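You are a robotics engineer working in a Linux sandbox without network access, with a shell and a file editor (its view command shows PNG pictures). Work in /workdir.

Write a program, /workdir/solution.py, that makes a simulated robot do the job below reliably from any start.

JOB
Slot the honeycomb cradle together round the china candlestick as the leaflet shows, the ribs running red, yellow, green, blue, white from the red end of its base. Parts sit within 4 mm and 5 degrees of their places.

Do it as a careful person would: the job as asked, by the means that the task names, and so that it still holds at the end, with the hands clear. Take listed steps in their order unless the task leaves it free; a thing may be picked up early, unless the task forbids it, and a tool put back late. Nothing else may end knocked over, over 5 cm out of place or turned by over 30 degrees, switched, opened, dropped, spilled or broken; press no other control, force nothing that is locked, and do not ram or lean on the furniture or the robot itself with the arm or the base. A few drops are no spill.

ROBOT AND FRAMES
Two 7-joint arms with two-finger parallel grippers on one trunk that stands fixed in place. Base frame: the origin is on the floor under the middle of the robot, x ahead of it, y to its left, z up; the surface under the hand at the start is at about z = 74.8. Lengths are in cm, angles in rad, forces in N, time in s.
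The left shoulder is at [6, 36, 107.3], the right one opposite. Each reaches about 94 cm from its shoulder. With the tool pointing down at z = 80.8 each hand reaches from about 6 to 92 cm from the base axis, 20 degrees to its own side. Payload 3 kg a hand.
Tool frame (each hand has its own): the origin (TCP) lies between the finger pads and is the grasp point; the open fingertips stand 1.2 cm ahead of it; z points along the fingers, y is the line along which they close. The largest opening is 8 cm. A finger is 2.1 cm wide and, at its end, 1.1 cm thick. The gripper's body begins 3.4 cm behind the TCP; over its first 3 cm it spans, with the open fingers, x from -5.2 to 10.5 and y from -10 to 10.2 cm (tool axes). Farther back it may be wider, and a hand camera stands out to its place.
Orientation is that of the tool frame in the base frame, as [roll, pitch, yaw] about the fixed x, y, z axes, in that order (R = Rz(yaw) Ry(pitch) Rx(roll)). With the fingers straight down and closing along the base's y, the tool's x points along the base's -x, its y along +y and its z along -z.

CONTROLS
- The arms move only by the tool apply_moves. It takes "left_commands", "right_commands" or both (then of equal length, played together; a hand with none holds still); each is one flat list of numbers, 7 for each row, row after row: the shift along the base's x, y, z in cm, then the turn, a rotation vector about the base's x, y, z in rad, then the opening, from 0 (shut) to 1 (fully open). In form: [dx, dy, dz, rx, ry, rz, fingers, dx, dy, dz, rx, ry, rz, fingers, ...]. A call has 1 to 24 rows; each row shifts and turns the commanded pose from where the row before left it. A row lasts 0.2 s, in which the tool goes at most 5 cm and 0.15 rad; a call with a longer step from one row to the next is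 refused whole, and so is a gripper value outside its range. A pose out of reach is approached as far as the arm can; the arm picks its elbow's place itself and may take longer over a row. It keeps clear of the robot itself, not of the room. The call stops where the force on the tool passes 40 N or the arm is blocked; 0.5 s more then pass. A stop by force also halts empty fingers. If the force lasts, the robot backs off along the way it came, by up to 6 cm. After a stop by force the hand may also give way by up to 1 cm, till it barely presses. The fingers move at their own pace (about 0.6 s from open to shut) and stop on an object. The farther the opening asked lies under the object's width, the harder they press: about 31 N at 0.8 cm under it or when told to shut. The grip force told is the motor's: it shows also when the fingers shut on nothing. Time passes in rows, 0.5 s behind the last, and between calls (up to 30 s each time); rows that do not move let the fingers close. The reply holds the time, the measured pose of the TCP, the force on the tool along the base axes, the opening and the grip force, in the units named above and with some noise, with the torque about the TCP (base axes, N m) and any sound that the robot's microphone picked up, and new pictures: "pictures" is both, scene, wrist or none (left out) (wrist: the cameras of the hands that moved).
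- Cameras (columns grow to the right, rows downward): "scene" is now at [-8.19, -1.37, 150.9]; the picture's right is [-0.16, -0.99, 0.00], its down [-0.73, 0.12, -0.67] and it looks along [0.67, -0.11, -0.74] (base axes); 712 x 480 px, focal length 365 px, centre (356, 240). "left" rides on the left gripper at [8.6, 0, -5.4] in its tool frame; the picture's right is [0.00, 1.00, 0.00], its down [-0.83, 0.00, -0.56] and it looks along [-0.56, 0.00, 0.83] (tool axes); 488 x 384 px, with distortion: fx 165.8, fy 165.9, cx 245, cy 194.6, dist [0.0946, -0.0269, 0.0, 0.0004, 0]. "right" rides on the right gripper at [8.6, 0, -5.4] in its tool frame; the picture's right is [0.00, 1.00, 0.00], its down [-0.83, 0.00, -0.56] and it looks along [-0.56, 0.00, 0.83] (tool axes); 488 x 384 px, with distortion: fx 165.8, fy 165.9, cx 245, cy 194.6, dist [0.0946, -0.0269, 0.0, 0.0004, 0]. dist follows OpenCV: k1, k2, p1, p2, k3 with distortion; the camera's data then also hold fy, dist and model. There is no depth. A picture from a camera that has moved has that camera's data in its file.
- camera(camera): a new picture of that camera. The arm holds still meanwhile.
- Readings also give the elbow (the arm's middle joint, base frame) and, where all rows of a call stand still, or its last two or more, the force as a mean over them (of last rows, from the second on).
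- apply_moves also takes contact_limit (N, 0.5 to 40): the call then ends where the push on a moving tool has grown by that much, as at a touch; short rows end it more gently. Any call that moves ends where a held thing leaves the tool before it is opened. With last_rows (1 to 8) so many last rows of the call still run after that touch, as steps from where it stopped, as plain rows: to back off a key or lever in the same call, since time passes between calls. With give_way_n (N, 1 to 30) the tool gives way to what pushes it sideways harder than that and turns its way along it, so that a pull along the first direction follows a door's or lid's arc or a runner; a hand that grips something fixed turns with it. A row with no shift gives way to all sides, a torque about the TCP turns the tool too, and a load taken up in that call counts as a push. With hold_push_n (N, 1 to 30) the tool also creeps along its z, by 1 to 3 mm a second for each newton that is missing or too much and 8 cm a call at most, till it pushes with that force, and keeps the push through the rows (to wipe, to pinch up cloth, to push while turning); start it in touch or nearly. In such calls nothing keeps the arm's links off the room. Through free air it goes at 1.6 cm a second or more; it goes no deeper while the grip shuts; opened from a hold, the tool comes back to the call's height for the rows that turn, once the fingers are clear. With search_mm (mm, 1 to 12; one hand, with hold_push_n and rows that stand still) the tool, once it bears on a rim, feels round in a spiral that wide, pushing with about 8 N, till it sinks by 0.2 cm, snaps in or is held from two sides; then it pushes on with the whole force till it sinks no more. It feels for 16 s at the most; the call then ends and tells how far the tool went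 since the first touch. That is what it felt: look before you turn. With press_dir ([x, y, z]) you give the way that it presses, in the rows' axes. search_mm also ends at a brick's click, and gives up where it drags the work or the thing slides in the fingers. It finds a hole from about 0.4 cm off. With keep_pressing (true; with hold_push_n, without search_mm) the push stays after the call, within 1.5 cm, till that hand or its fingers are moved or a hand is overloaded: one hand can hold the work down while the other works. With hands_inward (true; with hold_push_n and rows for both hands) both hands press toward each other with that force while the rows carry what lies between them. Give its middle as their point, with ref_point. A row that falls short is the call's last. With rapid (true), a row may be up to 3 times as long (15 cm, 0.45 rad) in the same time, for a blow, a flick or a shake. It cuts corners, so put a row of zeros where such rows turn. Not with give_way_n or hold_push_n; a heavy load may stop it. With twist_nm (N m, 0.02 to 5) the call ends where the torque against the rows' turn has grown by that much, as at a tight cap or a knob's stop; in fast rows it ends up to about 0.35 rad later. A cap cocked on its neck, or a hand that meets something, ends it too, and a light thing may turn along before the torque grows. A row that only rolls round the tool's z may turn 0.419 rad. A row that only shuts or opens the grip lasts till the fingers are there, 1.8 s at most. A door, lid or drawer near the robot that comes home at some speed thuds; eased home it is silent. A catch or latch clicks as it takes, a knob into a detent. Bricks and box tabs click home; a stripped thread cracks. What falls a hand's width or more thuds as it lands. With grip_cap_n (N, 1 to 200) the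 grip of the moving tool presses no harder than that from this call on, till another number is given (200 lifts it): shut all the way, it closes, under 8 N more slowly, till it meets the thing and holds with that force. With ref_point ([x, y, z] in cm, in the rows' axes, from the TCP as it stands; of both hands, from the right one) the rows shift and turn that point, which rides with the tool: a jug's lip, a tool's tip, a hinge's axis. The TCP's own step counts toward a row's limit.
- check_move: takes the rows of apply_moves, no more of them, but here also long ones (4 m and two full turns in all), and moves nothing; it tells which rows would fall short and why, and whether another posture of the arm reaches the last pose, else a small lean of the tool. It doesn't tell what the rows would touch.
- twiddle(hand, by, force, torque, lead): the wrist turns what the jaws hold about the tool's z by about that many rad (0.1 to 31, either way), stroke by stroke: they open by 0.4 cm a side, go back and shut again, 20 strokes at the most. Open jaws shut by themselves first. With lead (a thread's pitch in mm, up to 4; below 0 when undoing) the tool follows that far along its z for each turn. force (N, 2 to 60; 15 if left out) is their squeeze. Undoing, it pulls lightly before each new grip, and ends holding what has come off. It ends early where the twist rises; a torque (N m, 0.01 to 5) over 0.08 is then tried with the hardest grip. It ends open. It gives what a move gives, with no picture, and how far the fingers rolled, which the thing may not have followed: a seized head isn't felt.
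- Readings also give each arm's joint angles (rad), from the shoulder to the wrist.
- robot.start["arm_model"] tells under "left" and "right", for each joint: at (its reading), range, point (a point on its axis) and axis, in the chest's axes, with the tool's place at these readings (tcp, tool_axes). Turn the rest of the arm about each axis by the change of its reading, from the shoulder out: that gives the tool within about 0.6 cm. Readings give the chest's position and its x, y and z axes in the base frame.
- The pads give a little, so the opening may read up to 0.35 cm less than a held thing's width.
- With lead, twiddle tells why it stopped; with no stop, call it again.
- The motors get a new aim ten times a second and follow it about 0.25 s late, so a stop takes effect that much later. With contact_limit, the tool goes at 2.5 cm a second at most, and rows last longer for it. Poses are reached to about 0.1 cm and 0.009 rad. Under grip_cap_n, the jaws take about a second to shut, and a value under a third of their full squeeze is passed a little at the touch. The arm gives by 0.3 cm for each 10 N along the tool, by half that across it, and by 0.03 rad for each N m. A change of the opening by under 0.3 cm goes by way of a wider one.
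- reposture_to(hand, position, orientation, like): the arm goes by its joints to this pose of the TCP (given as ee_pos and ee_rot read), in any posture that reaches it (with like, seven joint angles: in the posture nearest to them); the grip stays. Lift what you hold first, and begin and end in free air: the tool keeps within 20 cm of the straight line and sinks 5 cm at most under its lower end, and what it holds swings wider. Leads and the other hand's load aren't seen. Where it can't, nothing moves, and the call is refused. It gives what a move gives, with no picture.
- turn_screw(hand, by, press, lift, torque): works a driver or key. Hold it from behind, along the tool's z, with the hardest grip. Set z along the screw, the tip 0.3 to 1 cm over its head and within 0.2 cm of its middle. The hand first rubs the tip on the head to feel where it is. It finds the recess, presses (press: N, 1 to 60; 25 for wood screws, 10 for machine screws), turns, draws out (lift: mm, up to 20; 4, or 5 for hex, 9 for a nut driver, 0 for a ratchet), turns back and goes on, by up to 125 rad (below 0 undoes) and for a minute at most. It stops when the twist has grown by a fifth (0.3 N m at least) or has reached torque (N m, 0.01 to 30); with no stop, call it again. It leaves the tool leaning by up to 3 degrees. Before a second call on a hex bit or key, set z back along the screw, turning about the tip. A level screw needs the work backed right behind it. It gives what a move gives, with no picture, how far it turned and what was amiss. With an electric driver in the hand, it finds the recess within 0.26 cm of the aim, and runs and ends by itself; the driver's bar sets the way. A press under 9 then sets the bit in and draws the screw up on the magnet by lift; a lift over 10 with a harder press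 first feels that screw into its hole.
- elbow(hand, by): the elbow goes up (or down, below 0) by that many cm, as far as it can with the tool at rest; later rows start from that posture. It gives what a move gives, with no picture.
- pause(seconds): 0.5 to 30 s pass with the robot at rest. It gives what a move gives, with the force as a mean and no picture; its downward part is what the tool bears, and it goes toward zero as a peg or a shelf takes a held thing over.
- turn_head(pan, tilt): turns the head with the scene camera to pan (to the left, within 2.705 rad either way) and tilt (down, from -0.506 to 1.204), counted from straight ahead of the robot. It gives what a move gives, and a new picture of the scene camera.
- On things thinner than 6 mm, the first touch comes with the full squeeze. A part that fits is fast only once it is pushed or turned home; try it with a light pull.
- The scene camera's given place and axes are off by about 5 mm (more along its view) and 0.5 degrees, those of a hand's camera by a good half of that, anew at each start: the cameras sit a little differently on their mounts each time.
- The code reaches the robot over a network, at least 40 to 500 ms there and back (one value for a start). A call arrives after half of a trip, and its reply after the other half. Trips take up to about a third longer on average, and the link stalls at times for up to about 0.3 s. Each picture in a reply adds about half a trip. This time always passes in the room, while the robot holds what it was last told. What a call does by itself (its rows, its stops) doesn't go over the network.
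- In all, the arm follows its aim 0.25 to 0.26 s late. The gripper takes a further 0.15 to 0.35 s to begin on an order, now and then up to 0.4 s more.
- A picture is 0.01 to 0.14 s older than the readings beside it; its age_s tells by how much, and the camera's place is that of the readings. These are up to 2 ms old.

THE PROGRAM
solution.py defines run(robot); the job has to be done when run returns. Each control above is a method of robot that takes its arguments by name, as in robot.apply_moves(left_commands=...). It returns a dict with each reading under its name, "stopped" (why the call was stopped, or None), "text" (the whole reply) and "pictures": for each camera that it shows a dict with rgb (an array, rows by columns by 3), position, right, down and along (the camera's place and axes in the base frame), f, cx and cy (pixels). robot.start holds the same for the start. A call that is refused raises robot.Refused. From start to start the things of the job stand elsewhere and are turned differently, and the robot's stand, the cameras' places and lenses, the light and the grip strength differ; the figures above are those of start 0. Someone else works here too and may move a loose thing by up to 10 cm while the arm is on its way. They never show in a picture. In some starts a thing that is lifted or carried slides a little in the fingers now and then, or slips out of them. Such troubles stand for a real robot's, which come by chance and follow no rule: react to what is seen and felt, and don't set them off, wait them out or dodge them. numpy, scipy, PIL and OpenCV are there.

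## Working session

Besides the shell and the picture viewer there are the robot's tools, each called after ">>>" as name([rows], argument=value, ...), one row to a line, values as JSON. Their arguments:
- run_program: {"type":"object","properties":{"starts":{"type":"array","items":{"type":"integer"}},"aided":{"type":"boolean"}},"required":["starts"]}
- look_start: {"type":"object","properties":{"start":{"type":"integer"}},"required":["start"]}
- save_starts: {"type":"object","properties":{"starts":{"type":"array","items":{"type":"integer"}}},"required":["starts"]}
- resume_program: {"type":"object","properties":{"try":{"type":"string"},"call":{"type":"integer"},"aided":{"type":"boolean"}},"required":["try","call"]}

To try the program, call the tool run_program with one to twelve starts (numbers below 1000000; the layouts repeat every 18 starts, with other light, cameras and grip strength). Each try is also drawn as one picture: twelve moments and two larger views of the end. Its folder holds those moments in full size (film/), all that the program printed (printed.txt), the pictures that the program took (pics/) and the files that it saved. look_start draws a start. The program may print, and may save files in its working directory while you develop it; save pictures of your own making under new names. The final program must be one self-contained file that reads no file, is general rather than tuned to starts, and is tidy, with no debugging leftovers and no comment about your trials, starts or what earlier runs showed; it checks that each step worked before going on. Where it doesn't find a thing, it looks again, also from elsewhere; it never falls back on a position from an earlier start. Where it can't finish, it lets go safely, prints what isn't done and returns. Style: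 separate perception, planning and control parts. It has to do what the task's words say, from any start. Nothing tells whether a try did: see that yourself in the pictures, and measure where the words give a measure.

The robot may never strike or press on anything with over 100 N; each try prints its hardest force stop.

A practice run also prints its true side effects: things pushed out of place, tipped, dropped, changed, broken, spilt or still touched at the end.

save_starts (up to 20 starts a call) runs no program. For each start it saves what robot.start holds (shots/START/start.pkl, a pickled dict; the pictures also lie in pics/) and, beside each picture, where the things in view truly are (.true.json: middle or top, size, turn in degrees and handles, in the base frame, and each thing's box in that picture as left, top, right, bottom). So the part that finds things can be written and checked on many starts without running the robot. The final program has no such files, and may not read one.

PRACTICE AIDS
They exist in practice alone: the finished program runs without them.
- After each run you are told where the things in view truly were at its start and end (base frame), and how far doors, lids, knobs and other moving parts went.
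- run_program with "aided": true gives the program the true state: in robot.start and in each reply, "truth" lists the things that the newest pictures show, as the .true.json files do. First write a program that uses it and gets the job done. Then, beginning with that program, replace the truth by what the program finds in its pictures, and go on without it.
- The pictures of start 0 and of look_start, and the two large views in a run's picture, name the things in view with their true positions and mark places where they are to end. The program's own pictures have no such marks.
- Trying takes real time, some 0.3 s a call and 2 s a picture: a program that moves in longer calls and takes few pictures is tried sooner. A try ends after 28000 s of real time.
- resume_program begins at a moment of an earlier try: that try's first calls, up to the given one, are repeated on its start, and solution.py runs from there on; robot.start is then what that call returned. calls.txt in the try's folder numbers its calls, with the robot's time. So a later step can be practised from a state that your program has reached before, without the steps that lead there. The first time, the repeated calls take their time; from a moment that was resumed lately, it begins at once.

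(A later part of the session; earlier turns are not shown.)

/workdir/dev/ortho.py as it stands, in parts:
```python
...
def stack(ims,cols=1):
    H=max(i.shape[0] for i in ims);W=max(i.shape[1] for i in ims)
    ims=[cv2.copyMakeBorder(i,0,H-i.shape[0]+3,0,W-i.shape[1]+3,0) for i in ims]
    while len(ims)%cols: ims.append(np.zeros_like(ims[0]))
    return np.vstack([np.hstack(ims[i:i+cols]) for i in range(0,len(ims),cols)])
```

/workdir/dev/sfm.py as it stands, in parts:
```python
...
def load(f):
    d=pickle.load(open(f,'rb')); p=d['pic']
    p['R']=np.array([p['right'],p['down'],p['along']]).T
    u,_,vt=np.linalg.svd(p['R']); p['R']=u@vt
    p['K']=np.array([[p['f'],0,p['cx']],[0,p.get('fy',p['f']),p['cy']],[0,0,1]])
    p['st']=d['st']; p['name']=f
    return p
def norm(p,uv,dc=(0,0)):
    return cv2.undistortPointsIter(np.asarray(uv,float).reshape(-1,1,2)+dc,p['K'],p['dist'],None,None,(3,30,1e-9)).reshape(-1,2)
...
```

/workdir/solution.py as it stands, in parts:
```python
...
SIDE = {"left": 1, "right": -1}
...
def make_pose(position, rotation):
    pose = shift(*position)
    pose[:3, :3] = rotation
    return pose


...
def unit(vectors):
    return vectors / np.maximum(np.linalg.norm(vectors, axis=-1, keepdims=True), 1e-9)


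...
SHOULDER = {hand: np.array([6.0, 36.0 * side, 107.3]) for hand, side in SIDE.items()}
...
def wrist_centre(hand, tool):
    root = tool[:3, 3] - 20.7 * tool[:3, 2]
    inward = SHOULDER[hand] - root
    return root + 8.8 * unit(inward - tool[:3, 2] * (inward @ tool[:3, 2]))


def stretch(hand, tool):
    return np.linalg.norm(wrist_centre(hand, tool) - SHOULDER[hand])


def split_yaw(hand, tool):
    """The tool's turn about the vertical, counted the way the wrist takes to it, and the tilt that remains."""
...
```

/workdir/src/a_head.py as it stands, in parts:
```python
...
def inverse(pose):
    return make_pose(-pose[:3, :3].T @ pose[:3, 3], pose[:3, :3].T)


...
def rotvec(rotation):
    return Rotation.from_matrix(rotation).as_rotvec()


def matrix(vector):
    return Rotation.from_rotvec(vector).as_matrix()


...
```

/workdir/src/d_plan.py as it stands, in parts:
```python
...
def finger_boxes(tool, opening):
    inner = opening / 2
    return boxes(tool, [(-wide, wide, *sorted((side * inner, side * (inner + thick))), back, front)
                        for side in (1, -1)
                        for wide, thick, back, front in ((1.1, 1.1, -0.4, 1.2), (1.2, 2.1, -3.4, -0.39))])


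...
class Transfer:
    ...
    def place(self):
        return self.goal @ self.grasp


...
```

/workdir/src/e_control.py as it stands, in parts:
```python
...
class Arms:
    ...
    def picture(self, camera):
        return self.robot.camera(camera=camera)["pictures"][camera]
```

```bash
cd /workdir && for s in 2 3 5 6 9 10 11 12 13; do echo "## $s: $(grep -E '^   (inspect|pre|before|lifted|hover|in ).*!!!' runs/008_start$s/dev.txt | sed 's/yaw.*tilt/tilt/;s/ z .*//;s/  */ /g' | tr '\n' '|')"; echo "   above: $(grep -E 'above seat|=====' runs/008_start$s/dev.txt | sed 's/   above seat//;s/===== \(.\).* \(.\)[a-z]* rib/| \1\2/;s/===== /| /' | tr '\n' ' ')"; done
```

```text
## 2: 
   above: | side wall  0.03 | side wall  0.04 | rl  1.59  0.05 | yl  0.05 | gl  1.55  -0.06 | bl  1.6  0.04 | wl  -0.05 | candlestick  1.3 | ru  0.04 | yu  0.02 | gu  -0.01 | bu  0.0 | wu  -0.01 | top rail  0.02 | top rail  -0.05 
## 3:  hover blue lower rib off [-0.12 0.01 -0.51] tilt 4| hover top rail off [-0.02 0.15 -0.39] tilt 3|
   above: | side wall  0.0 | side wall  -0.09 | rl  -0.09 | yl  6.81  -0.02 | gl  0.02 | bl  -0.01 | wl  1.64  0.01 | candlestick  3.29 | ru  0.04 | yu  -0.02 | gu  0.27  0.26  0.21 | bu  0.03 | wu  0.14 | top rail  0.04 | top rail 
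## 5:  lifted yellow lower rib off [-0.02 0.02 -0.41] tilt 2| hover yellow lower rib off [-0.06 0.08 -0.35] tilt 2| in yellow lower rib off [-0.01 0.17 -0.3 ] tilt 0| lifted green lower rib off [-0.24 0.05 -0.67] tilt 5| hover green lower rib off [-0.16 -0.02 -0.63] tilt 5| hover candlestick off [ 0.05 0.25 -0. ] tilt 87| in candlestick off [0.01 0.31 0.02] tilt 86|
   above: | side wall  -0.08 | side wall  0.05 | rl  1.66  0.07 | yl  0.23 | gl  0.1 | bl  0.05 | wl  -0.14 | candlestick  3.28 | ru  0.0 | yu  -0.01 | gu  0.06 | bu  0.0 | wu  -0.11 | top rail  -0.06 | top rail  0.06 
## 6:  hover side wall off [ 0.01 0.14 -0.46] tilt 3| in side wall off [-0. -0.07 -0.34] tilt 0|
   above: | side wall  0.38  0.38  0.36  0.34 | side wall  -0.02 | rl  -0.08 | yl  0.09 | gl  1.66  0.09 | bl  1.56  0.04 | wl  0.01 | candlestick  3.24 | ru  0.04 | yu  3.65  -0.11 | gu  0.15 | bu  -0.13 | wu  0.15 | top rail  -0.05 | top rail 
## 9:  in yellow lower rib off [ 0.12 -0.01 0.65] tilt 5|
   above: | side wall  -0.06 | side wall  -0.09 | rl  -0.05 | yl  5.82  1.64  1.66  -0.03 | gl  1.75  -0.01 | bl  6.68  -0.05 | wl  0.06 | candlestick  3.29 | ru  0.06 | yu  -0.07 | gu  0.04 | bu  -0.03 | wu  3.89  0.03 | top rail  0.07 | top rail  -0.06 
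## 10: 
   above: | side wall  0.02 | side wall  0.02 | rl  6.77  -0.03 | yl  0.15 | gl  0.16 | bl  -0.1 | wl  6.76  -0.05 | candlestick  3.27 | ru  0.09 | yu  0.17 | gu  0.04 | bu  0.0 | wu  3.76  -0.07 | top rail  -0.05 | top rail  -0.21 
## 11:  hover green lower rib off [-0.13 -0.04 -0.6 ] tilt 4| hover candlestick off [0.02 0.34 0.08] tilt 78| in candlestick off [-0.02 0.38 0.09] tilt 81| lifted top rail off [-0.01 0.19 -0.19] tilt 0|
   above: | side wall  0.02 | side wall  0.06 | rl  0.01 | yl | gl  6.98  0.08 | bl  1.67  0.08 | wl  1.69  1.42  0.01 | candlestick  1.31 | ru  3.86  0.12 | yu  -0.19 | gu  0.07 | bu  -0.08 | wu  0.13 | top rail  0.52  0.2 | top rail 
## 12: 
   above: | side wall  0.02 | side wall  -0.04 | rl  0.01 | yl  0.0 | gl  -0.07 | bl  -0.02 | wl  -0.02 | candlestick  1.29 | ru  -0.04 | yu  0.0 | gu  -0.01 | bu  0.03 | wu  -0.04 | top rail  0.05 | top rail  -0.05 
## 13: 
   above: | side wall  -0.01 | side wall  0.09 | rl  -0.06 | yl  0.04 | gl  0.04 | bl  2.03  0.07 | wl  0.07 | candlestick  3.29 | ru  0.01 | yu  0.02 | gu  -0.03 | bu  -0.03 | wu  0.07 | top rail  -0.14 | top rail  0.47  0.03 
```

```bash
cd /workdir && cat > dev/elbow.py <<'E'
import sys,pickle; sys.path.insert(0,'.')
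from solution import *
np.set_printoptions(suppress=True,linewidth=200,precision=2)
def bend(hand,tool):
    reach=wrist_centre(hand,tool)-SHOULDER[hand]; d=np.linalg.norm(reach); f=reach/d
    up=unit(np.array([0,0,1.])-f*f[2])
    ang=np.arccos(np.clip((39.3**2+d*d-32.66**2)/(2*39.3*d),-1,1))+np.radians(12.1)
    fore=np.cos(ang)*f-np.sin(ang)*up; under=-(np.sin(ang)*f+np.cos(ang)*up); z=tool[:3,2]
    return np.arctan2(z@np.cross(f,up),z@under),np.arccos(z@fore),f,up
R=[]
for s in (2,3,5,6,9,10,11,12,13,16):
    for e in pickle.load(open(f'runs/008_start{s}/log.pkl','rb')):
        if e['call']!='apply_moves': continue
        h='left' if 'left_commands' in e['args'] else 'right'; o=e['reply']
        T=make_pose(o[h+'_ee_pos'],Rotation.from_euler('xyz',o[h+'_ee_rot']).as_matrix())
        q5,q6,f,up=bend(h,T); el=np.array(o[h+'_elbow'])-SHOULDER[h]
        sw=np.degrees(np.arctan2(el@np.cross(up,f)*SIDE[h],el@up))
        R.append((s,SIDE[h],sw,q5*SIDE[h],q6,o[h+'_joint angles'][4]*SIDE[h],o[h+'_joint angles'][5],o[h+'_joint angles'][6]*SIDE[h],stretch(h,T),split_yaw(h,T)[0]*SIDE[h],np.degrees(np.arccos(-T[2,2]))))
R=np.array(R); print('swivel pct',np.percentile(R[:,2],[0,5,25,50,75,95,100]))
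for lo,hi in ((0,.15),(.15,.25),(.25,.35),(.35,.45),(.45,.6),(.6,.8),(.8,2)):
    m=(R[:,4]>lo)&(R[:,4]<=hi); print(lo,hi,m.sum(),'q6 actual',np.percentile(R[m,6],[0,5,50,95,100]),'q5 pred',np.percentile(R[m,3],[0,5,50,95,100]),'q5',np.percentile(R[m,5],[0,5,50,95,100]))
m=(R[:,6]<0.15); print(R[m][::max(1,m.sum()//25)])
E
python3 dev/elbow.py; grep -E "NO P|=====" runs/008_start*/dev.txt | grep -B1 "NO P" | grep -v '^--' | cut -c1-80 | head -30
```

```text
swivel pct [-60.69 -27.51   4.66  11.31  19.89  51.01  70.84]
0 0.15 54 q6 actual [-0.48 -0.45  0.12  0.86  0.87] q5 pred [-3.12 -2.93 -2.13  0.03  2.83] q5 [-1.35 -1.27  1.04  1.99  2.01]
0.15 0.25 103 q6 actual [-0.39 -0.14  0.16  0.73  0.85] q5 pred [-3.13 -2.98 -2.01  1.92  2.92] q5 [-2.02 -1.9   0.15  1.69  1.94]
0.25 0.35 172 q6 actual [-0.59 -0.53  0.31  0.67  0.95] q5 pred [-3.04 -2.99 -1.72  2.31  2.96] q5 [-2.04 -1.85  1.06  2.42  2.88]
0.35 0.45 447 q6 actual [-0.57  0.01  0.46  0.75  1.1 ] q5 pred [-3.12 -2.91 -1.53  0.01  3.1 ] q5 [-2.64 -2.03 -1.24  2.3   2.6 ]
0.45 0.6 655 q6 actual [-0.58  0.09  0.5   0.92  1.17] q5 pred [-3.14 -3.02 -1.32  0.01  3.14] q5 [-2.85 -2.5  -1.17  2.4   2.83]
0.6 0.8 464 q6 actual [0.12 0.22 0.75 1.09 1.15] q5 pred [-3.14 -3.06 -0.    0.01  3.08] q5 [-2.87 -2.68 -0.15  1.27  2.88]
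0.8 2 794 q6 actual [0.65 0.84 1.05 1.48 1.71] q5 pred [-0.89 -0.29 -0.    0.01  0.24] q5 [-1.5  -1.02 -0.19  0.51  1.41]
[[   2.     -1.     10.38   -3.12    0.11    1.14   -0.01    2.17   44.31 -179.81   33.81]
 [   2.     -1.     18.62    2.99    0.5     2.61    0.09    0.93   31.31 -179.76   33.98]
 [   3.      1.      5.42   -2.61    0.21   -1.51    0.01   -1.61   39.95 -179.66   34.32]
 [   3.      1.    -39.04   -1.82    0.46   -2.44   -0.43    0.47   45.43 -179.87   35.41]
 [   3.     -1.      1.92   -2.63    0.29    1.81   -0.      1.2    41.92 -179.76   33.8 ]
 [   3.      1.    -28.54   -2.2     0.5     0.59   -0.25   -2.66   35.53 -150.     34.49]
 [   5.     -1.     20.79    2.9     0.57    2.8     0.09    0.87   27.18 -180.07   33.92]
 [   5.     -1.    -10.88   -3.02    0.37    0.6    -0.41    2.41   30.23 -179.82   21.72]
 [   5.      1.    -20.11   -2.66    0.37   -0.66   -0.35   -2.03   41.07 -179.97   33.92]
 [   6.      1.     14.48   -2.2     0.06   -1.06    0.1    -2.2    51.66 -180.22   33.92]
 [   6.     -1.      4.89   -2.94    0.5     2.52    0.1     0.6    31.44 -180.48   33.92]
 [   6.     -1.      3.84   -2.49    0.21    1.49    0.01    1.49   36.01 -179.93   22.12]
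 [   9.     -1.     11.96    3.07    0.43    2.6     0.02    0.78   35.87 -180.12   34.15]
 [   9.      1.      5.46   -2.38    0.21   -1.38    0.05   -1.63   50.41 -180.13   33.92]
 [  10.      1.      4.58   -2.73    0.47   -2.24    0.15   -0.73   32.98 -179.86   33.92]
 [  10.     -1.      6.31   -3.03    0.51    2.63    0.09    0.54   30.99 -179.86   33.92]
 [  11.     -1.      2.86   -2.69    0.38    2.11    0.07    0.95   26.01 -179.86   34.26]
 [  11.     -1.    -27.71   -1.53    0.49    0.16    0.07    1.91   28.1  -179.97   33.8 ]
 [  12.     -1.     17.44    2.86    0.41    2.59   -0.02    0.99   36.51 -180.2    33.98]
 [  13.     -1.      6.08   -3.04    0.31    2.25   -0.06    0.96   40.14 -180.3    33.98]
 [  13.     -1.    -29.25   -2.29    0.53   -0.13   -0.3     2.23   26.65 -150.07   33.98]
 [  13.     -1.    -19.03   -2.29    0.34    0.53   -0.21    2.12   30.04 -179.97   33.8 ]
 [  13.      1.    -10.44    2.72    0.32   -1.23   -0.53   -2.04   44.   -210.11   34.26]
 [  16.      1.     13.71   -3.12    0.5    -2.55    0.12   -0.81   36.76 -179.82   34.89]
 [  16.     -1.     -0.03   -2.53    0.37    1.94    0.06    0.93   39.02 -179.87   34.09]
 [  16.     -1.    -18.18   -0.91    0.27    2.88   -0.59   -0.38   45.11 -178.81   22.93]]
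runs/008_start11/dev.txt:===== side wall
runs/008_start11/dev.txt:NO PRE
runs/008_start11/dev.txt:===== yellow lower rib
runs/008_start11/dev.txt:NO PLAN 76
runs/008_start11/dev.txt:===== top rail
runs/008_start11/dev.txt:NO PLAN 70
runs/008_start13/dev.txt:===== top rail
runs/008_start13/dev.txt:NO PRE
runs/008_start13/dev.txt:===== top rail
runs/008_start13/dev.txt:NO PRE
runs/008_start16/dev.txt:===== white upper rib
runs/008_start16/dev.txt:NO PLAN 684
runs/008_start16/dev.txt:===== top rail
runs/008_start16/dev.txt:NO PRE
runs/008_start3/dev.txt:===== top rail
runs/008_start3/dev.txt:NO PRE
runs/008_start3/dev.txt:===== top rail
runs/008_start3/dev.txt:NO PLAN 0
runs/008_start5/dev.txt:===== top rail
runs/008_start5/dev.txt:NO PRE
runs/008_start5/dev.txt:===== top rail
runs/008_start5/dev.txt:NO PRE
runs/008_start6/dev.txt:===== top rail
runs/008_start6/dev.txt:NO PLAN 0
```

```bash
cd /workdir && cat dev/sfm.py; python3 - <<'E'
import pickle
L=pickle.load(open('runs/008_start2/log.pkl','rb'))
e=[e for e in L if e['tag']=='survey' and e['call']=='camera'][0]
print({k:(v if k!='rgb' else 0) for k,v in e['reply']['pictures']['right'].items()}); print(e['reply'].keys()); print(e['reply']['truth'][0])
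print({k:(v if k!='rgb' else 0) for k,v in L[0]['reply']['pictures']['scene'].items()})
E
python3 dev/logshow.py 008_start3 a 0.95 4 survey:7-13 scene
```

```text
import sys,glob,pickle,cv2,numpy as np,itertools
from scipy.spatial.transform import Rotation as Rot
from scipy.optimize import least_squares
def load(f):
    d=pickle.load(open(f,'rb')); p=d['pic']
    p['R']=np.array([p['right'],p['down'],p['along']]).T
    u,_,vt=np.linalg.svd(p['R']); p['R']=u@vt
    p['K']=np.array([[p['f'],0,p['cx']],[0,p.get('fy',p['f']),p['cy']],[0,0,1]])
    p['st']=d['st']; p['name']=f
    return p
def norm(p,uv,dc=(0,0)):
    return cv2.undistortPointsIter(np.asarray(uv,float).reshape(-1,1,2)+dc,p['K'],p['dist'],None,None,(3,30,1e-9)).reshape(-1,2)
if __name__=='__main__':
  for h in ['right','left']:
    fs=sorted(glob.glob(f'runs/003_start0/{h[0]}[0-9]*.pkl'))
    P=[load(f) for f in fs]
    for p in P[:6]:
        Rt=Rot.from_euler('xyz',p['st'][h+'_ee_rot']).as_matrix(); t=np.array(p['st'][h+'_ee_pos'])
        print(np.round(Rt.T@(p['position']-t),3),np.round(Rot.from_matrix(Rt.T@p['R']).as_rotvec(),4),p['age_s'])
    sift=cv2.SIFT_create(contrastThreshold=0.02)
    for p in P:
        g=cv2.cvtColor(p['rgb'],cv2.COLOR_RGB2GRAY); g=cv2.resize(g,None,fx=2,fy=2,interpolation=cv2.INTER_CUBIC)
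        k,d=sift.detectAndCompute(g,None); p['uv']=(np.array([x.pt for x in k])-0.25+0.5)/2-0.5; p['d']=d; p['n']=norm(p,p['uv'])
    M=[]
    bf=cv2.BFMatcher()
    for i,j in itertools.combinations(range(len(P)),2):
        a,b=P[i],P[j]
        if np.linalg.norm(a['position']-b['position'])<2: continue
        for m,m2 in bf.knnMatch(a['d'],b['d'],k=2):
            if m.distance<0.7*m2.distance and np.linalg.norm(a['uv'][m.queryIdx]-b['uv'][m.trainIdx])>3:
                M.append((i,j,*a['n'][m.queryIdx],*b['n'][m.trainIdx]))
    M=np.array(M); I=M[:,0].astype(int);J=M[:,1].astype(int)
    Rs=np.array([p['R'] for p in P]);Ts=np.array([p['position'] for p in P])
    def res(x,keep):
        dR=Rot.from_rotvec(x[3:6]).as_matrix(); R=Rs@dR; T=Ts+Rs@x[:3]
        s=1+x[6] if len(x)>6 else 1
        ra=np.c_[M[keep,2:4]*s,np.ones(keep.sum())];rb=np.c_[M[keep,4:6]*s,np.ones(keep.sum())]
        ra=np.einsum('nij,nj->ni',R[I[keep]],ra);rb=np.einsum('nij,nj->ni',R[J[keep]],rb)
        ra/=np.linalg.norm(ra,axis=1)[:,None];rb/=np.linalg.norm(rb,axis=1)[:,None]
        t=T[J[keep]]-T[I[keep]]
        na=np.cross(t,ra);nb=np.cross(t,rb)
        return 166*np.sum(na*rb,1)/np.sqrt((na**2).sum(1)+(nb**2).sum(1))
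    for nx in (6,7):
        x=np.zeros(nx);keep=np.ones(len(M),bool)
        for th in (8,3,1.5,1):
            keep=np.abs(res(x,np.ones(len(M),bool)))<th
            s=least_squares(res,x,args=(keep,),loss='cauchy',f_scale=th/4);x=s.x
        cov=np.linalg.inv(s.jac.T@s.jac)*np.mean(res(x,keep)**2)
        print(h,len(M),keep.sum(),np.round(x,4),'sd',np.round(np.sqrt(np.diag(cov)),4),'rms',np.sqrt(np.mean(res(x,keep)**2)))
        if nx==6: np.save(f'dev/cal0_{h}.npy',x)
{'position': array([ 58.06, -35.62,  99.38]), 'right': array([-2.e-04,  1.e+00,  9.e-04]), 'down': array([ 8.279e-01, -3.000e-04,  5.608e-01]), 'along': array([ 5.608e-01,  8.000e-04, -8.279e-01]), 'f': 165.8, 'cx': 245.0, 'cy': 194.6, 'fy': 165.9, 'dist': array([ 0.0946, -0.0269,  0.    ,  0.0004,  0.    ]), 'model': 'radial', 'age_s': 0.098, 'rgb': 0}
dict_keys(['stopped', 'text', 'taken', 'truth', 'pictures'])
{'name': 'slotted side wall', 'centre': [80.6, 16.5, 79.4], 'size': [26.6, 1.0, 9.2], 'yaw': -90.0, 'tilt': 0, 'foot_top_z': [74.8, 84.0]}
{'position': array([ -8.15,  -1.19, 151.38]), 'right': array([-0.1426, -0.9898,  0.    ]), 'down': array([-0.7063,  0.1017, -0.7006]), 'along': array([ 0.6934, -0.0999, -0.7136]), 'f': 296.7, 'cx': 356.0, 'cy': 240.0, 'age_s': 0.102, 'rgb': 0}
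```

View /workdir/v/a.png

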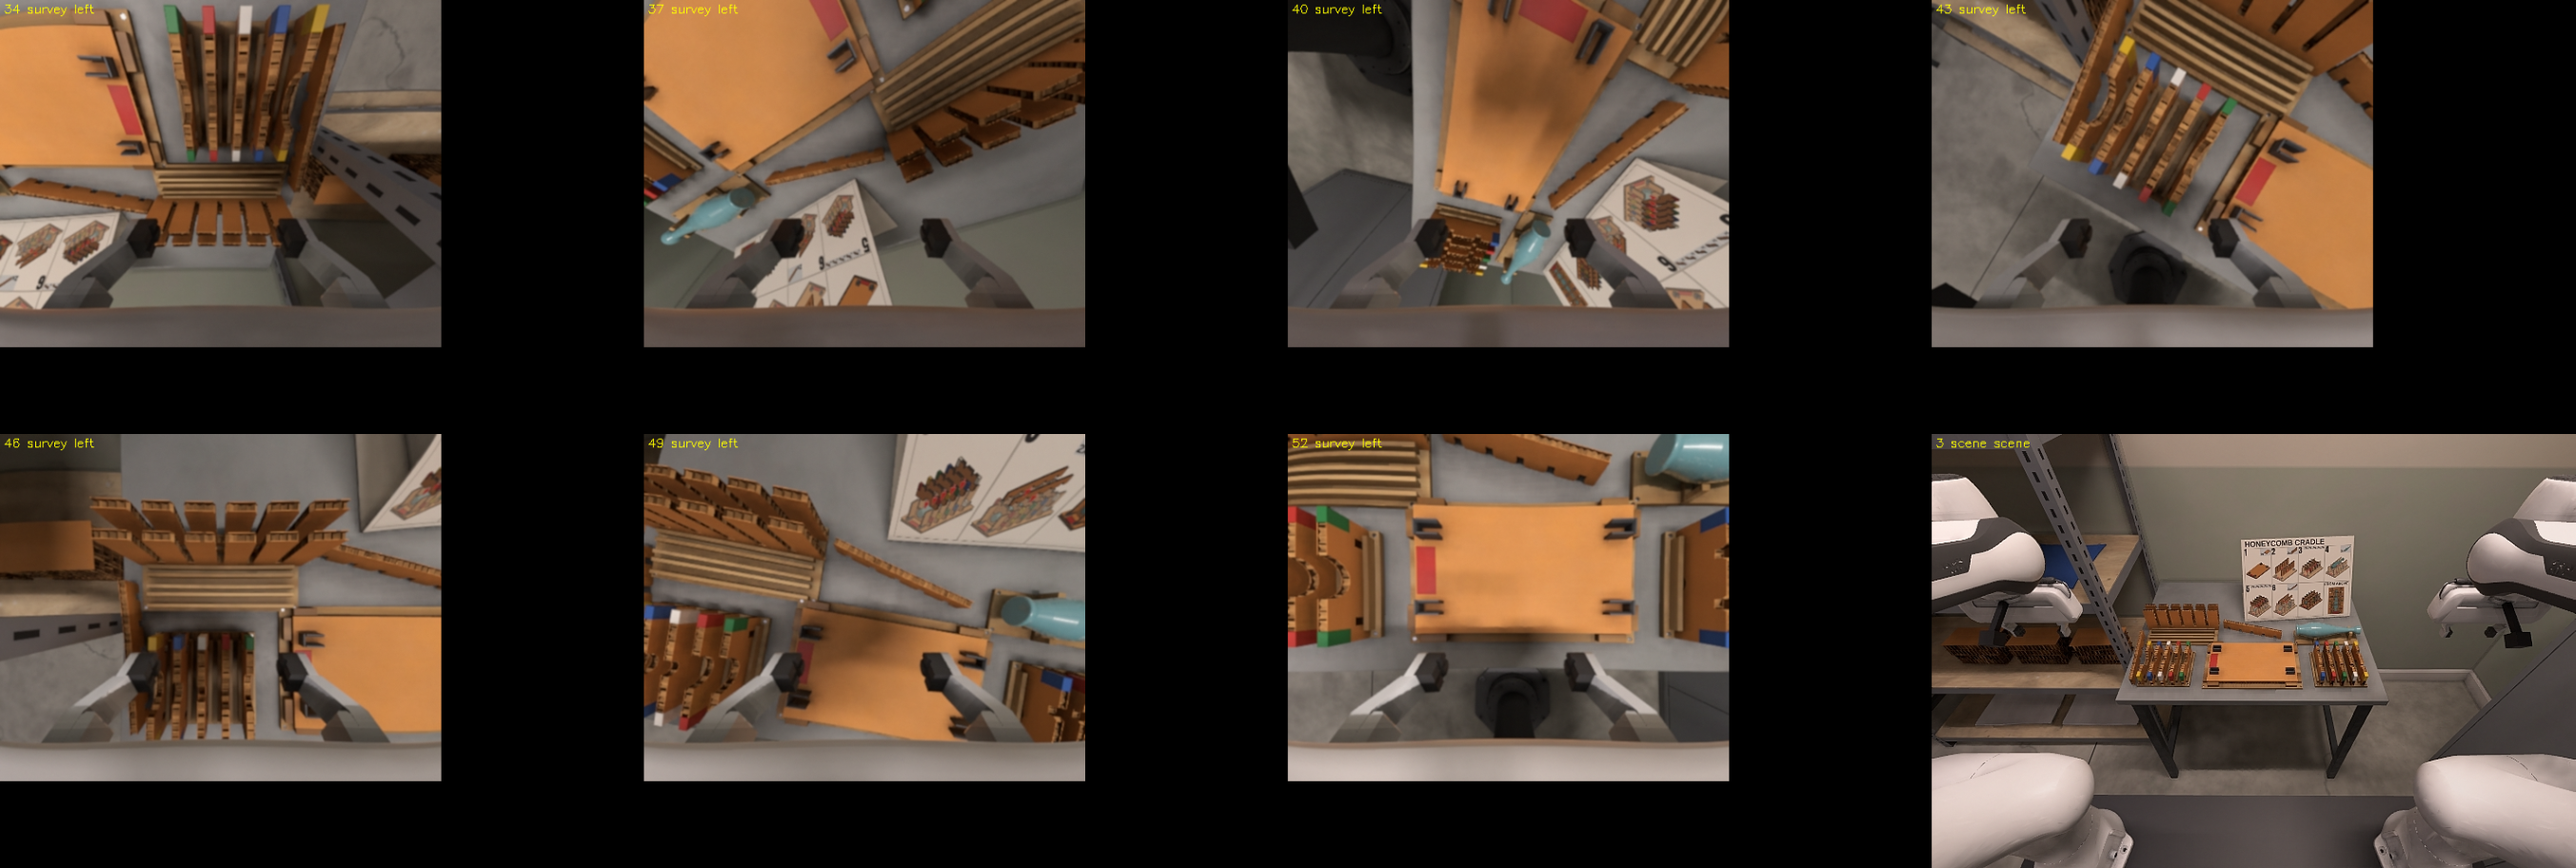

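```bash
cd /workdir && cat > dev/data.py <<'E'
"""Recorded pictures with the tool pose, opening and truth."""
import sys,pickle,cv2,numpy as np
from scipy.spatial.transform import Rotation
np.set_printoptions(suppress=True,linewidth=200,precision=2,legacy='1.25')
def records(run):
    L=pickle.load(open(f'/workdir/runs/{run}/log.pkl','rb')); st={}; out=[]
    for i,e in enumerate(L):
        st.update(e['reply'])
        for c,p in e['reply']['pictures'].items():
            r=dict(i=i,tag=e['tag'] or 'start',cam=c,pic=dict(p,rgb=cv2.imdecode(p['rgb'],1)),truth=e['reply'].get('truth'),tool=None,width=8)
            if c!='scene':
                T=np.eye(4); T[:3,3]=st[c+'_ee_pos']; T[:3,:3]=Rotation.from_euler('xyz',st[c+'_ee_rot']).as_matrix(); r['tool']=T; r['width']=st[c+'_grip_width']
            out.append(r)
    return out
def build(*names):
    import types; m=types.ModuleType('sol'); sys.modules['sol']=m
    src='\n\n'.join(open(f'/workdir/src/{n}.py').read() for n in names or ('a_head','b_kit','c_perception','d_plan','e_control'))
    open('/tmp/sol_build.py','w').write(src); exec(compile(src,'/tmp/sol_build.py','exec'),m.__dict__); return m
RUNS=[f'008_start{s}' for s in (2,3,5,6,9,10,11,12,13,16)]+[f'007_start{s}' for s in (0,1,4,7,14,15)]
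E
python3 - <<'E'
import sys; sys.path.insert(0,'/workdir/dev')
from data import *
for run in RUNS[:3]:
    R=records(run)
    for h in ('left','right'):
        Q=[r for r in R if r['cam']==h]
        A=np.vstack([np.c_[r['tool'][:3,:3],np.eye(3)] for r in Q]); b=np.concatenate([r['pic']['position']-r['tool'][:3,3] for r in Q])
        x=np.linalg.lstsq(A,b,rcond=None)[0]; e=(A@x-b).reshape(-1,3)
        rv=np.array([Rotation.from_matrix(r['tool'][:3,:3].T@np.array([r['pic'][k] for k in('right','down','along')]).T).as_rotvec() for r in Q])
        print(run,h,len(Q),np.round(x,3).tolist(),'res',np.round(e.std(0),3).tolist(),np.round(np.abs(e).max(),3),'rot',np.round(rv.mean(0),4).tolist(),np.round(rv.std(0),4).tolist())
E
```

```text
008_start2 left 89 [8.611, 0.01, -5.393, 0.009, -0.124, 0.11] res [0.016, 0.015, 0.014] 0.049 rot [-0.4679, -0.4691, 1.5201] [0.0014, 0.001, 0.0006]
008_start2 right 62 [8.618, -0.004, -5.415, -0.094, -0.119, 0.148] res [0.016, 0.02, 0.02] 0.066 rot [-0.4683, -0.4681, 1.5202] [0.001, 0.0018, 0.0006]
008_start3 left 81 [8.625, 0.002, -5.412, -0.087, -0.028, 0.062] res [0.017, 0.017, 0.015] 0.047 rot [-0.4673, -0.4673, 1.521] [0.0008, 0.0008, 0.0008]
008_start3 right 62 [8.622, -0.003, -5.416, -0.089, 0.047, 0.098] res [0.016, 0.018, 0.014] 0.05 rot [-0.4676, -0.468, 1.5207] [0.001, 0.0008, 0.0007]
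008_start5 left 84 [8.62, -0.001, -5.418, -0.075, -0.087, 0.074] res [0.015, 0.017, 0.015] 0.049 rot [-0.4677, -0.4671, 1.5196] [0.0009, 0.0007, 0.0006]
008_start5 right 71 [8.616, 0.003, -5.399, -0.137, -0.011, 0.146] res [0.018, 0.018, 0.016] 0.053 rot [-0.4676, -0.4678, 1.5195] [0.0009, 0.0009, 0.0006]
```

```bash
cd /workdir && cat > src/c_perception.py <<'E'
# ======================================================================================================
# Perception
# ======================================================================================================

class View:
    """A picture, and the place that it was taken from."""

    def __init__(self, picture, tool=None, opening=8.0, mount=None):
        self.lens = np.array([[picture["f"], 0, picture["cx"]], [0, picture.get("fy", picture["f"]), picture["cy"]],
                              [0, 0, 1]])
        self.distortion = np.asarray(picture.get("dist", np.zeros(5)), float)
        axes = np.transpose([picture["right"], picture["down"], picture["along"]])
        self.camera = make_pose(picture["position"], Rotation.from_matrix(axes).as_matrix())
        self.tool = tool
        rgb = np.asarray(picture["rgb"], np.float32) + 1
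        self.free = np.ones(rgb.shape[:2], np.uint8)
        if tool is not None:
            self._mask_gripper(opening)
        if mount is not None:
            self.camera = tool @ mount
        plain = rgb[(rgb.min(2) > 0.7 * rgb.max(2)) & (rgb.max(2) > 60) & (rgb.max(2) < 245)]
        cast = np.median(plain / plain.mean(1, keepdims=True), axis=0) if len(plain) > 100 else np.ones(3)
        self.image = (rgb / cast).astype(np.float32)
        self.tones = np.log(cv2.GaussianBlur(self.image, (0, 0), 0.6) + 25)

    def _mask_gripper(self, opening):
        for box in finger_boxes(self.tool, opening):
            corners = box[:3] + (np.array(list(itertools.product((-1, 1), repeat=3))) * box[3:6]) @ box[6:].reshape(3, 3)
            cv2.fillConvexPoly(self.free, cv2.convexHull(self.pixels(corners)[0].astype(np.int32)), 0)
        self.free[int(self.lens[1, 2] + 0.72 * self.lens[1, 1]):] = 0
        self.free = cv2.erode(self.free, np.ones((11, 11), np.uint8), borderValue=0)

    @property
    def eye(self):
        return self.camera[:3, 3]

    def pixels(self, points):
        """Where points appear, and whether the picture shows that place."""
        local = (points - self.eye) @ self.camera[:3, :3]
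        x, y = (local[..., i] / np.maximum(local[..., 2], 1e-3) for i in (0, 1))
        k1, k2, p1, p2, k3 = self.distortion
        r2 = np.minimum(x * x + y * y, 3.3)
        radial = 1 + r2 * (k1 + r2 * (k2 + r2 * k3))
        u = (x * radial + 2 * p1 * x * y + p2 * (r2 + 2 * x * x)) * self.lens[0, 0] + self.lens[0, 2]
        v = (y * radial + 2 * p2 * x * y + p1 * (r2 + 2 * y * y)) * self.lens[1, 1] + self.lens[1, 2]
        rows, columns = self.free.shape
        row, column = np.clip(v, 0, rows - 1).astype(int), np.clip(u, 0, columns - 1).astype(int)
        shown = (r2 < 3.3) & (local[..., 2] > 1) & (u > 0) & (v > 0) & (u < columns - 1) & (v < rows - 1)
        return np.stack([u, v], -1), shown & (self.free[row, column] > 0)

    def rays(self, pixels):
        """Directions of pixels in the camera's frame."""
        flat = cv2.undistortPointsIter(np.reshape(pixels, (-1, 1, 2)).astype(float), self.lens, self.distortion,
                                       None, None, (3, 30, 1e-9))[:, 0]
        return unit(np.column_stack([flat, np.ones(len(flat))]))


def sample(image, pixels):
    return cv2.remap(image, pixels.astype(np.float32), None, cv2.INTER_LINEAR, borderMode=cv2.BORDER_REPLICATE)


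def matched_rays(views):
    """Features seen in two views each, as the views' numbers and the rays in their cameras' frames."""
    sift, matcher, features = cv2.SIFT_create(contrastThreshold=0.012), cv2.BFMatcher(), []
    for view in views:
        grey = np.clip(view.image.mean(2) * 130 / np.mean(view.image), 0, 255).astype(np.uint8)
        grey, free = (cv2.resize(image, None, fx=2, fy=2, interpolation=way)
                      for image, way in ((grey, cv2.INTER_CUBIC), (view.free, cv2.INTER_NEAREST)))
        points, codes = sift.detectAndCompute(grey, free)
        features.append((view.rays((np.array([p.pt for p in points]) + 0.25) / 2 - 0.5), codes))
    pairs = [(i, j, *features[i][0][best.queryIdx], *features[j][0][best.trainIdx])
             for i, j in itertools.combinations(range(len(views)), 2)
             if np.linalg.norm(views[i].eye - views[j].eye) > 2
             for best, second in matcher.knnMatch(features[i][1], features[j][1], k=2)
             if best.distance < 0.75 * second.distance]
    pairs = np.reshape(pairs, (-1, 8))
    return pairs[:, 0].astype(int), pairs[:, 1].astype(int), pairs[:, 2:5], pairs[:, 5:]


def calibrate(views):
    """The camera's pose on the tool, from the need that rays to the same feature meet.

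    Returns it with its uncertainty in cm and with the features' places."""
    first, second, rays_a, rays_b = matched_rays(views)
    tools = np.array([view.tool for view in views])
    nominal = inverse(views[0].tool) @ views[0].camera

    def mount(change):
        return nominal @ make_pose(change[:3], matrix(change[3:]))

    def lines(change):
        cameras = tools @ mount(change)
        return [(cameras[i, :3, 3], np.einsum("nij,nj->ni", cameras[i, :3, :3], rays))
                for i, rays in ((first, rays_a), (second, rays_b))]

    def misses(change):
        (eye_a, a), (eye_b, b) = lines(change)
        plane_a, plane_b = np.cross(eye_b - eye_a, a), np.cross(eye_b - eye_a, b)
        return views[0].lens[0, 0] * (plane_a * b).sum(1) / np.sqrt((plane_a ** 2 + plane_b ** 2).sum(1))

    change = np.zeros(6)
    for tolerance in (10, 4, 2, 1.2):
        good = np.abs(misses(change)) < tolerance
        fit = least_squares(lambda x: np.append(misses(x)[good], x * np.repeat((0.3, 15), 3)), change,
                            loss="cauchy", f_scale=tolerance / 4)
        change = fit.x
    spread = 0.4 * np.sqrt(np.diag(np.linalg.pinv(fit.jac.T @ fit.jac))[:3].max())
    (eye_a, a), (eye_b, b) = lines(change)
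    normal = np.cross(a, b)
    depth = (np.cross(eye_b - eye_a, b) * normal).sum(1) / np.maximum((normal ** 2).sum(1), 1e-9)
    good &= (np.linalg.norm(normal, axis=1) > 0.12) & (depth > 5)
    return mount(change), spread, (eye_a + depth[:, None] * a)[good]
E
cat > dev/t_cal.py <<'E'
import sys,time; sys.path.insert(0,'/workdir/dev')
from data import *
S=build(); out={}
for run in RUNS:
    R=records(run)
    for h in ('left','right'):
        V=[S.View(r['pic'],r['tool'],r['width']) for r in R if r['cam']==h and r['tag']=='survey']
        t=time.time(); M,sp,cl=S.calibrate(V); t=time.time()-t
        d=S.inverse(S.inverse(V[0].tool)@V[0].camera)@M
        out[run,h]=(M,cl)
        print(run,h,len(V),M[:3,3],np.degrees(S.rotvec(d[:3,:3])),'spread %.3f'%sp,len(cl),'%.1fs'%t)
pickle.dump(out,open('/workdir/dev/cal.pkl','wb'))
E
python3 dev/t_cal.py
```

```text
008_start2 left 7 [ 8.7  -0.05 -4.84] [-0.28  0.27  0.02] spread 0.164 296 4.1s
008_start2 right 7 [ 8.55 -0.06 -5.59] [-0.16  0.34  0.03] spread 0.066 349 6.3s
008_start3 left 7 [ 8.41  0.25 -5.55] [ 0.01  0.14 -0.13] spread 0.126 235 3.9s
008_start3 right 7 [ 8.66 -0.14 -4.96] [-0.18  0.04 -0.04] spread 0.068 317 4.8s
008_start5 left 7 [ 8.91 -0.34 -5.38] [ 0.1   0.37 -0.03] spread 0.079 402 7.8s
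008_start5 right 7 [ 8.51 -0.06 -5.65] [ 0.15 -0.04 -0.12] spread 0.075 383 8.0s
008_start6 left 7 [ 8.77 -0.23 -5.65] [-0.09  0.09 -0.06] spread 0.111 352 10.0s
008_start6 right 7 [ 8.36 -0.17 -5.17] [ 0.17 -0.02  0.3 ] spread 0.093 253 5.2s
008_start9 left 7 [ 8.43 -0.07 -5.41] [-0.44  0.2   0.14] spread 0.115 221 3.2s
008_start9 right 7 [ 8.4   0.04 -5.54] [ 0.02 -0.03 -0.01] spread 0.109 257 3.1s
008_start10 left 7 [ 8.37  0.09 -4.8 ] [-0.45  0.22  0.04] spread 0.099 272 3.6s
008_start10 right 7 [ 8.34 -0.09 -5.56] [0.45 0.13 0.06] spread 0.058 433 6.2s
008_start11 left 7 [ 7.92  0.03 -5.07] [ 0.04  0.04 -0.02] spread 0.104 316 3.1s
008_start11 right 7 [ 8.67 -0.29 -5.32] [-0.73  0.2   0.09] spread 0.056 370 6.4s
008_start12 left 7 [ 8.43 -0.03 -5.3 ] [-0.17 -0.03 -0.12] spread 0.098 411 8.5s
008_start12 right 7 [ 8.67 -0.1  -5.44] [-0.04  0.01  0.01] spread 0.130 305 4.5s
008_start13 left 7 [ 8.53  0.55 -4.76] [-0.16  0.09  0.15] spread 0.089 326 7.7s
008_start13 right 7 [ 8.68 -0.2  -5.4 ] [ 0.05  0.17 -0.31] spread 0.069 353 12.0s
008_start16 left 7 [ 8.56  0.21 -5.43] [-0.02 -0.06 -0.04] spread 0.085 438 6.5s
008_start16 right 7 [ 8.6   0.21 -5.44] [-0.05 -0.08  0.15] spread 0.059 391 3.6s
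007_start0 left 6 [ 8.9   0.47 -6.31] [ 0.24  0.4  -0.17] spread 0.087 295 4.1s
007_start0 right 6 [ 8.58  0.07 -4.94] [-0.33 -0.1  -0.02] spread 0.073 554 5.5s
007_start1 left 6 [ 8.55  0.39 -5.64] [ 0.09  0.16 -0.16] spread 0.209 313 6.1s
007_start1 right 6 [ 8.75  0.07 -5.17] [-0.09  0.15 -0.26] spread 0.069 369 3.5s
007_start4 left 6 [ 8.25 -0.2  -5.59] [ 0.2  -0.06 -0.01] spread 0.078 274 3.4s
007_start4 right 6 [ 8.64  0.12 -5.16] [0.06 0.14 0.21] spread 0.039 738 4.8s
007_start7 left 6 [ 8.81  0.03 -6.05] [ 0.23  0.16 -0.19] spread 0.118 315 3.2s
007_start7 right 6 [ 8.1   0.19 -4.75] [ 0.17 -0.05 -0.07] spread 0.078 680 7.5s
007_start14 left 6 [ 8.8   0.33 -5.65] [ 0.12  0.03 -0.38] spread 0.068 188 3.7s
007_start14 right 6 [ 8.83 -0.09 -5.5 ] [ 0.09 -0.13  0.06] spread 0.071 747 5.5s
007_start15 left 6 [ 8.47  0.03 -5.16] [-0.27  0.23  0.16] spread 0.086 205 4.3s
007_start15 right 6 [ 8.72  0.2  -5.39] [-0.08 -0.13 -0.04] spread 0.082 239 3.0s
```

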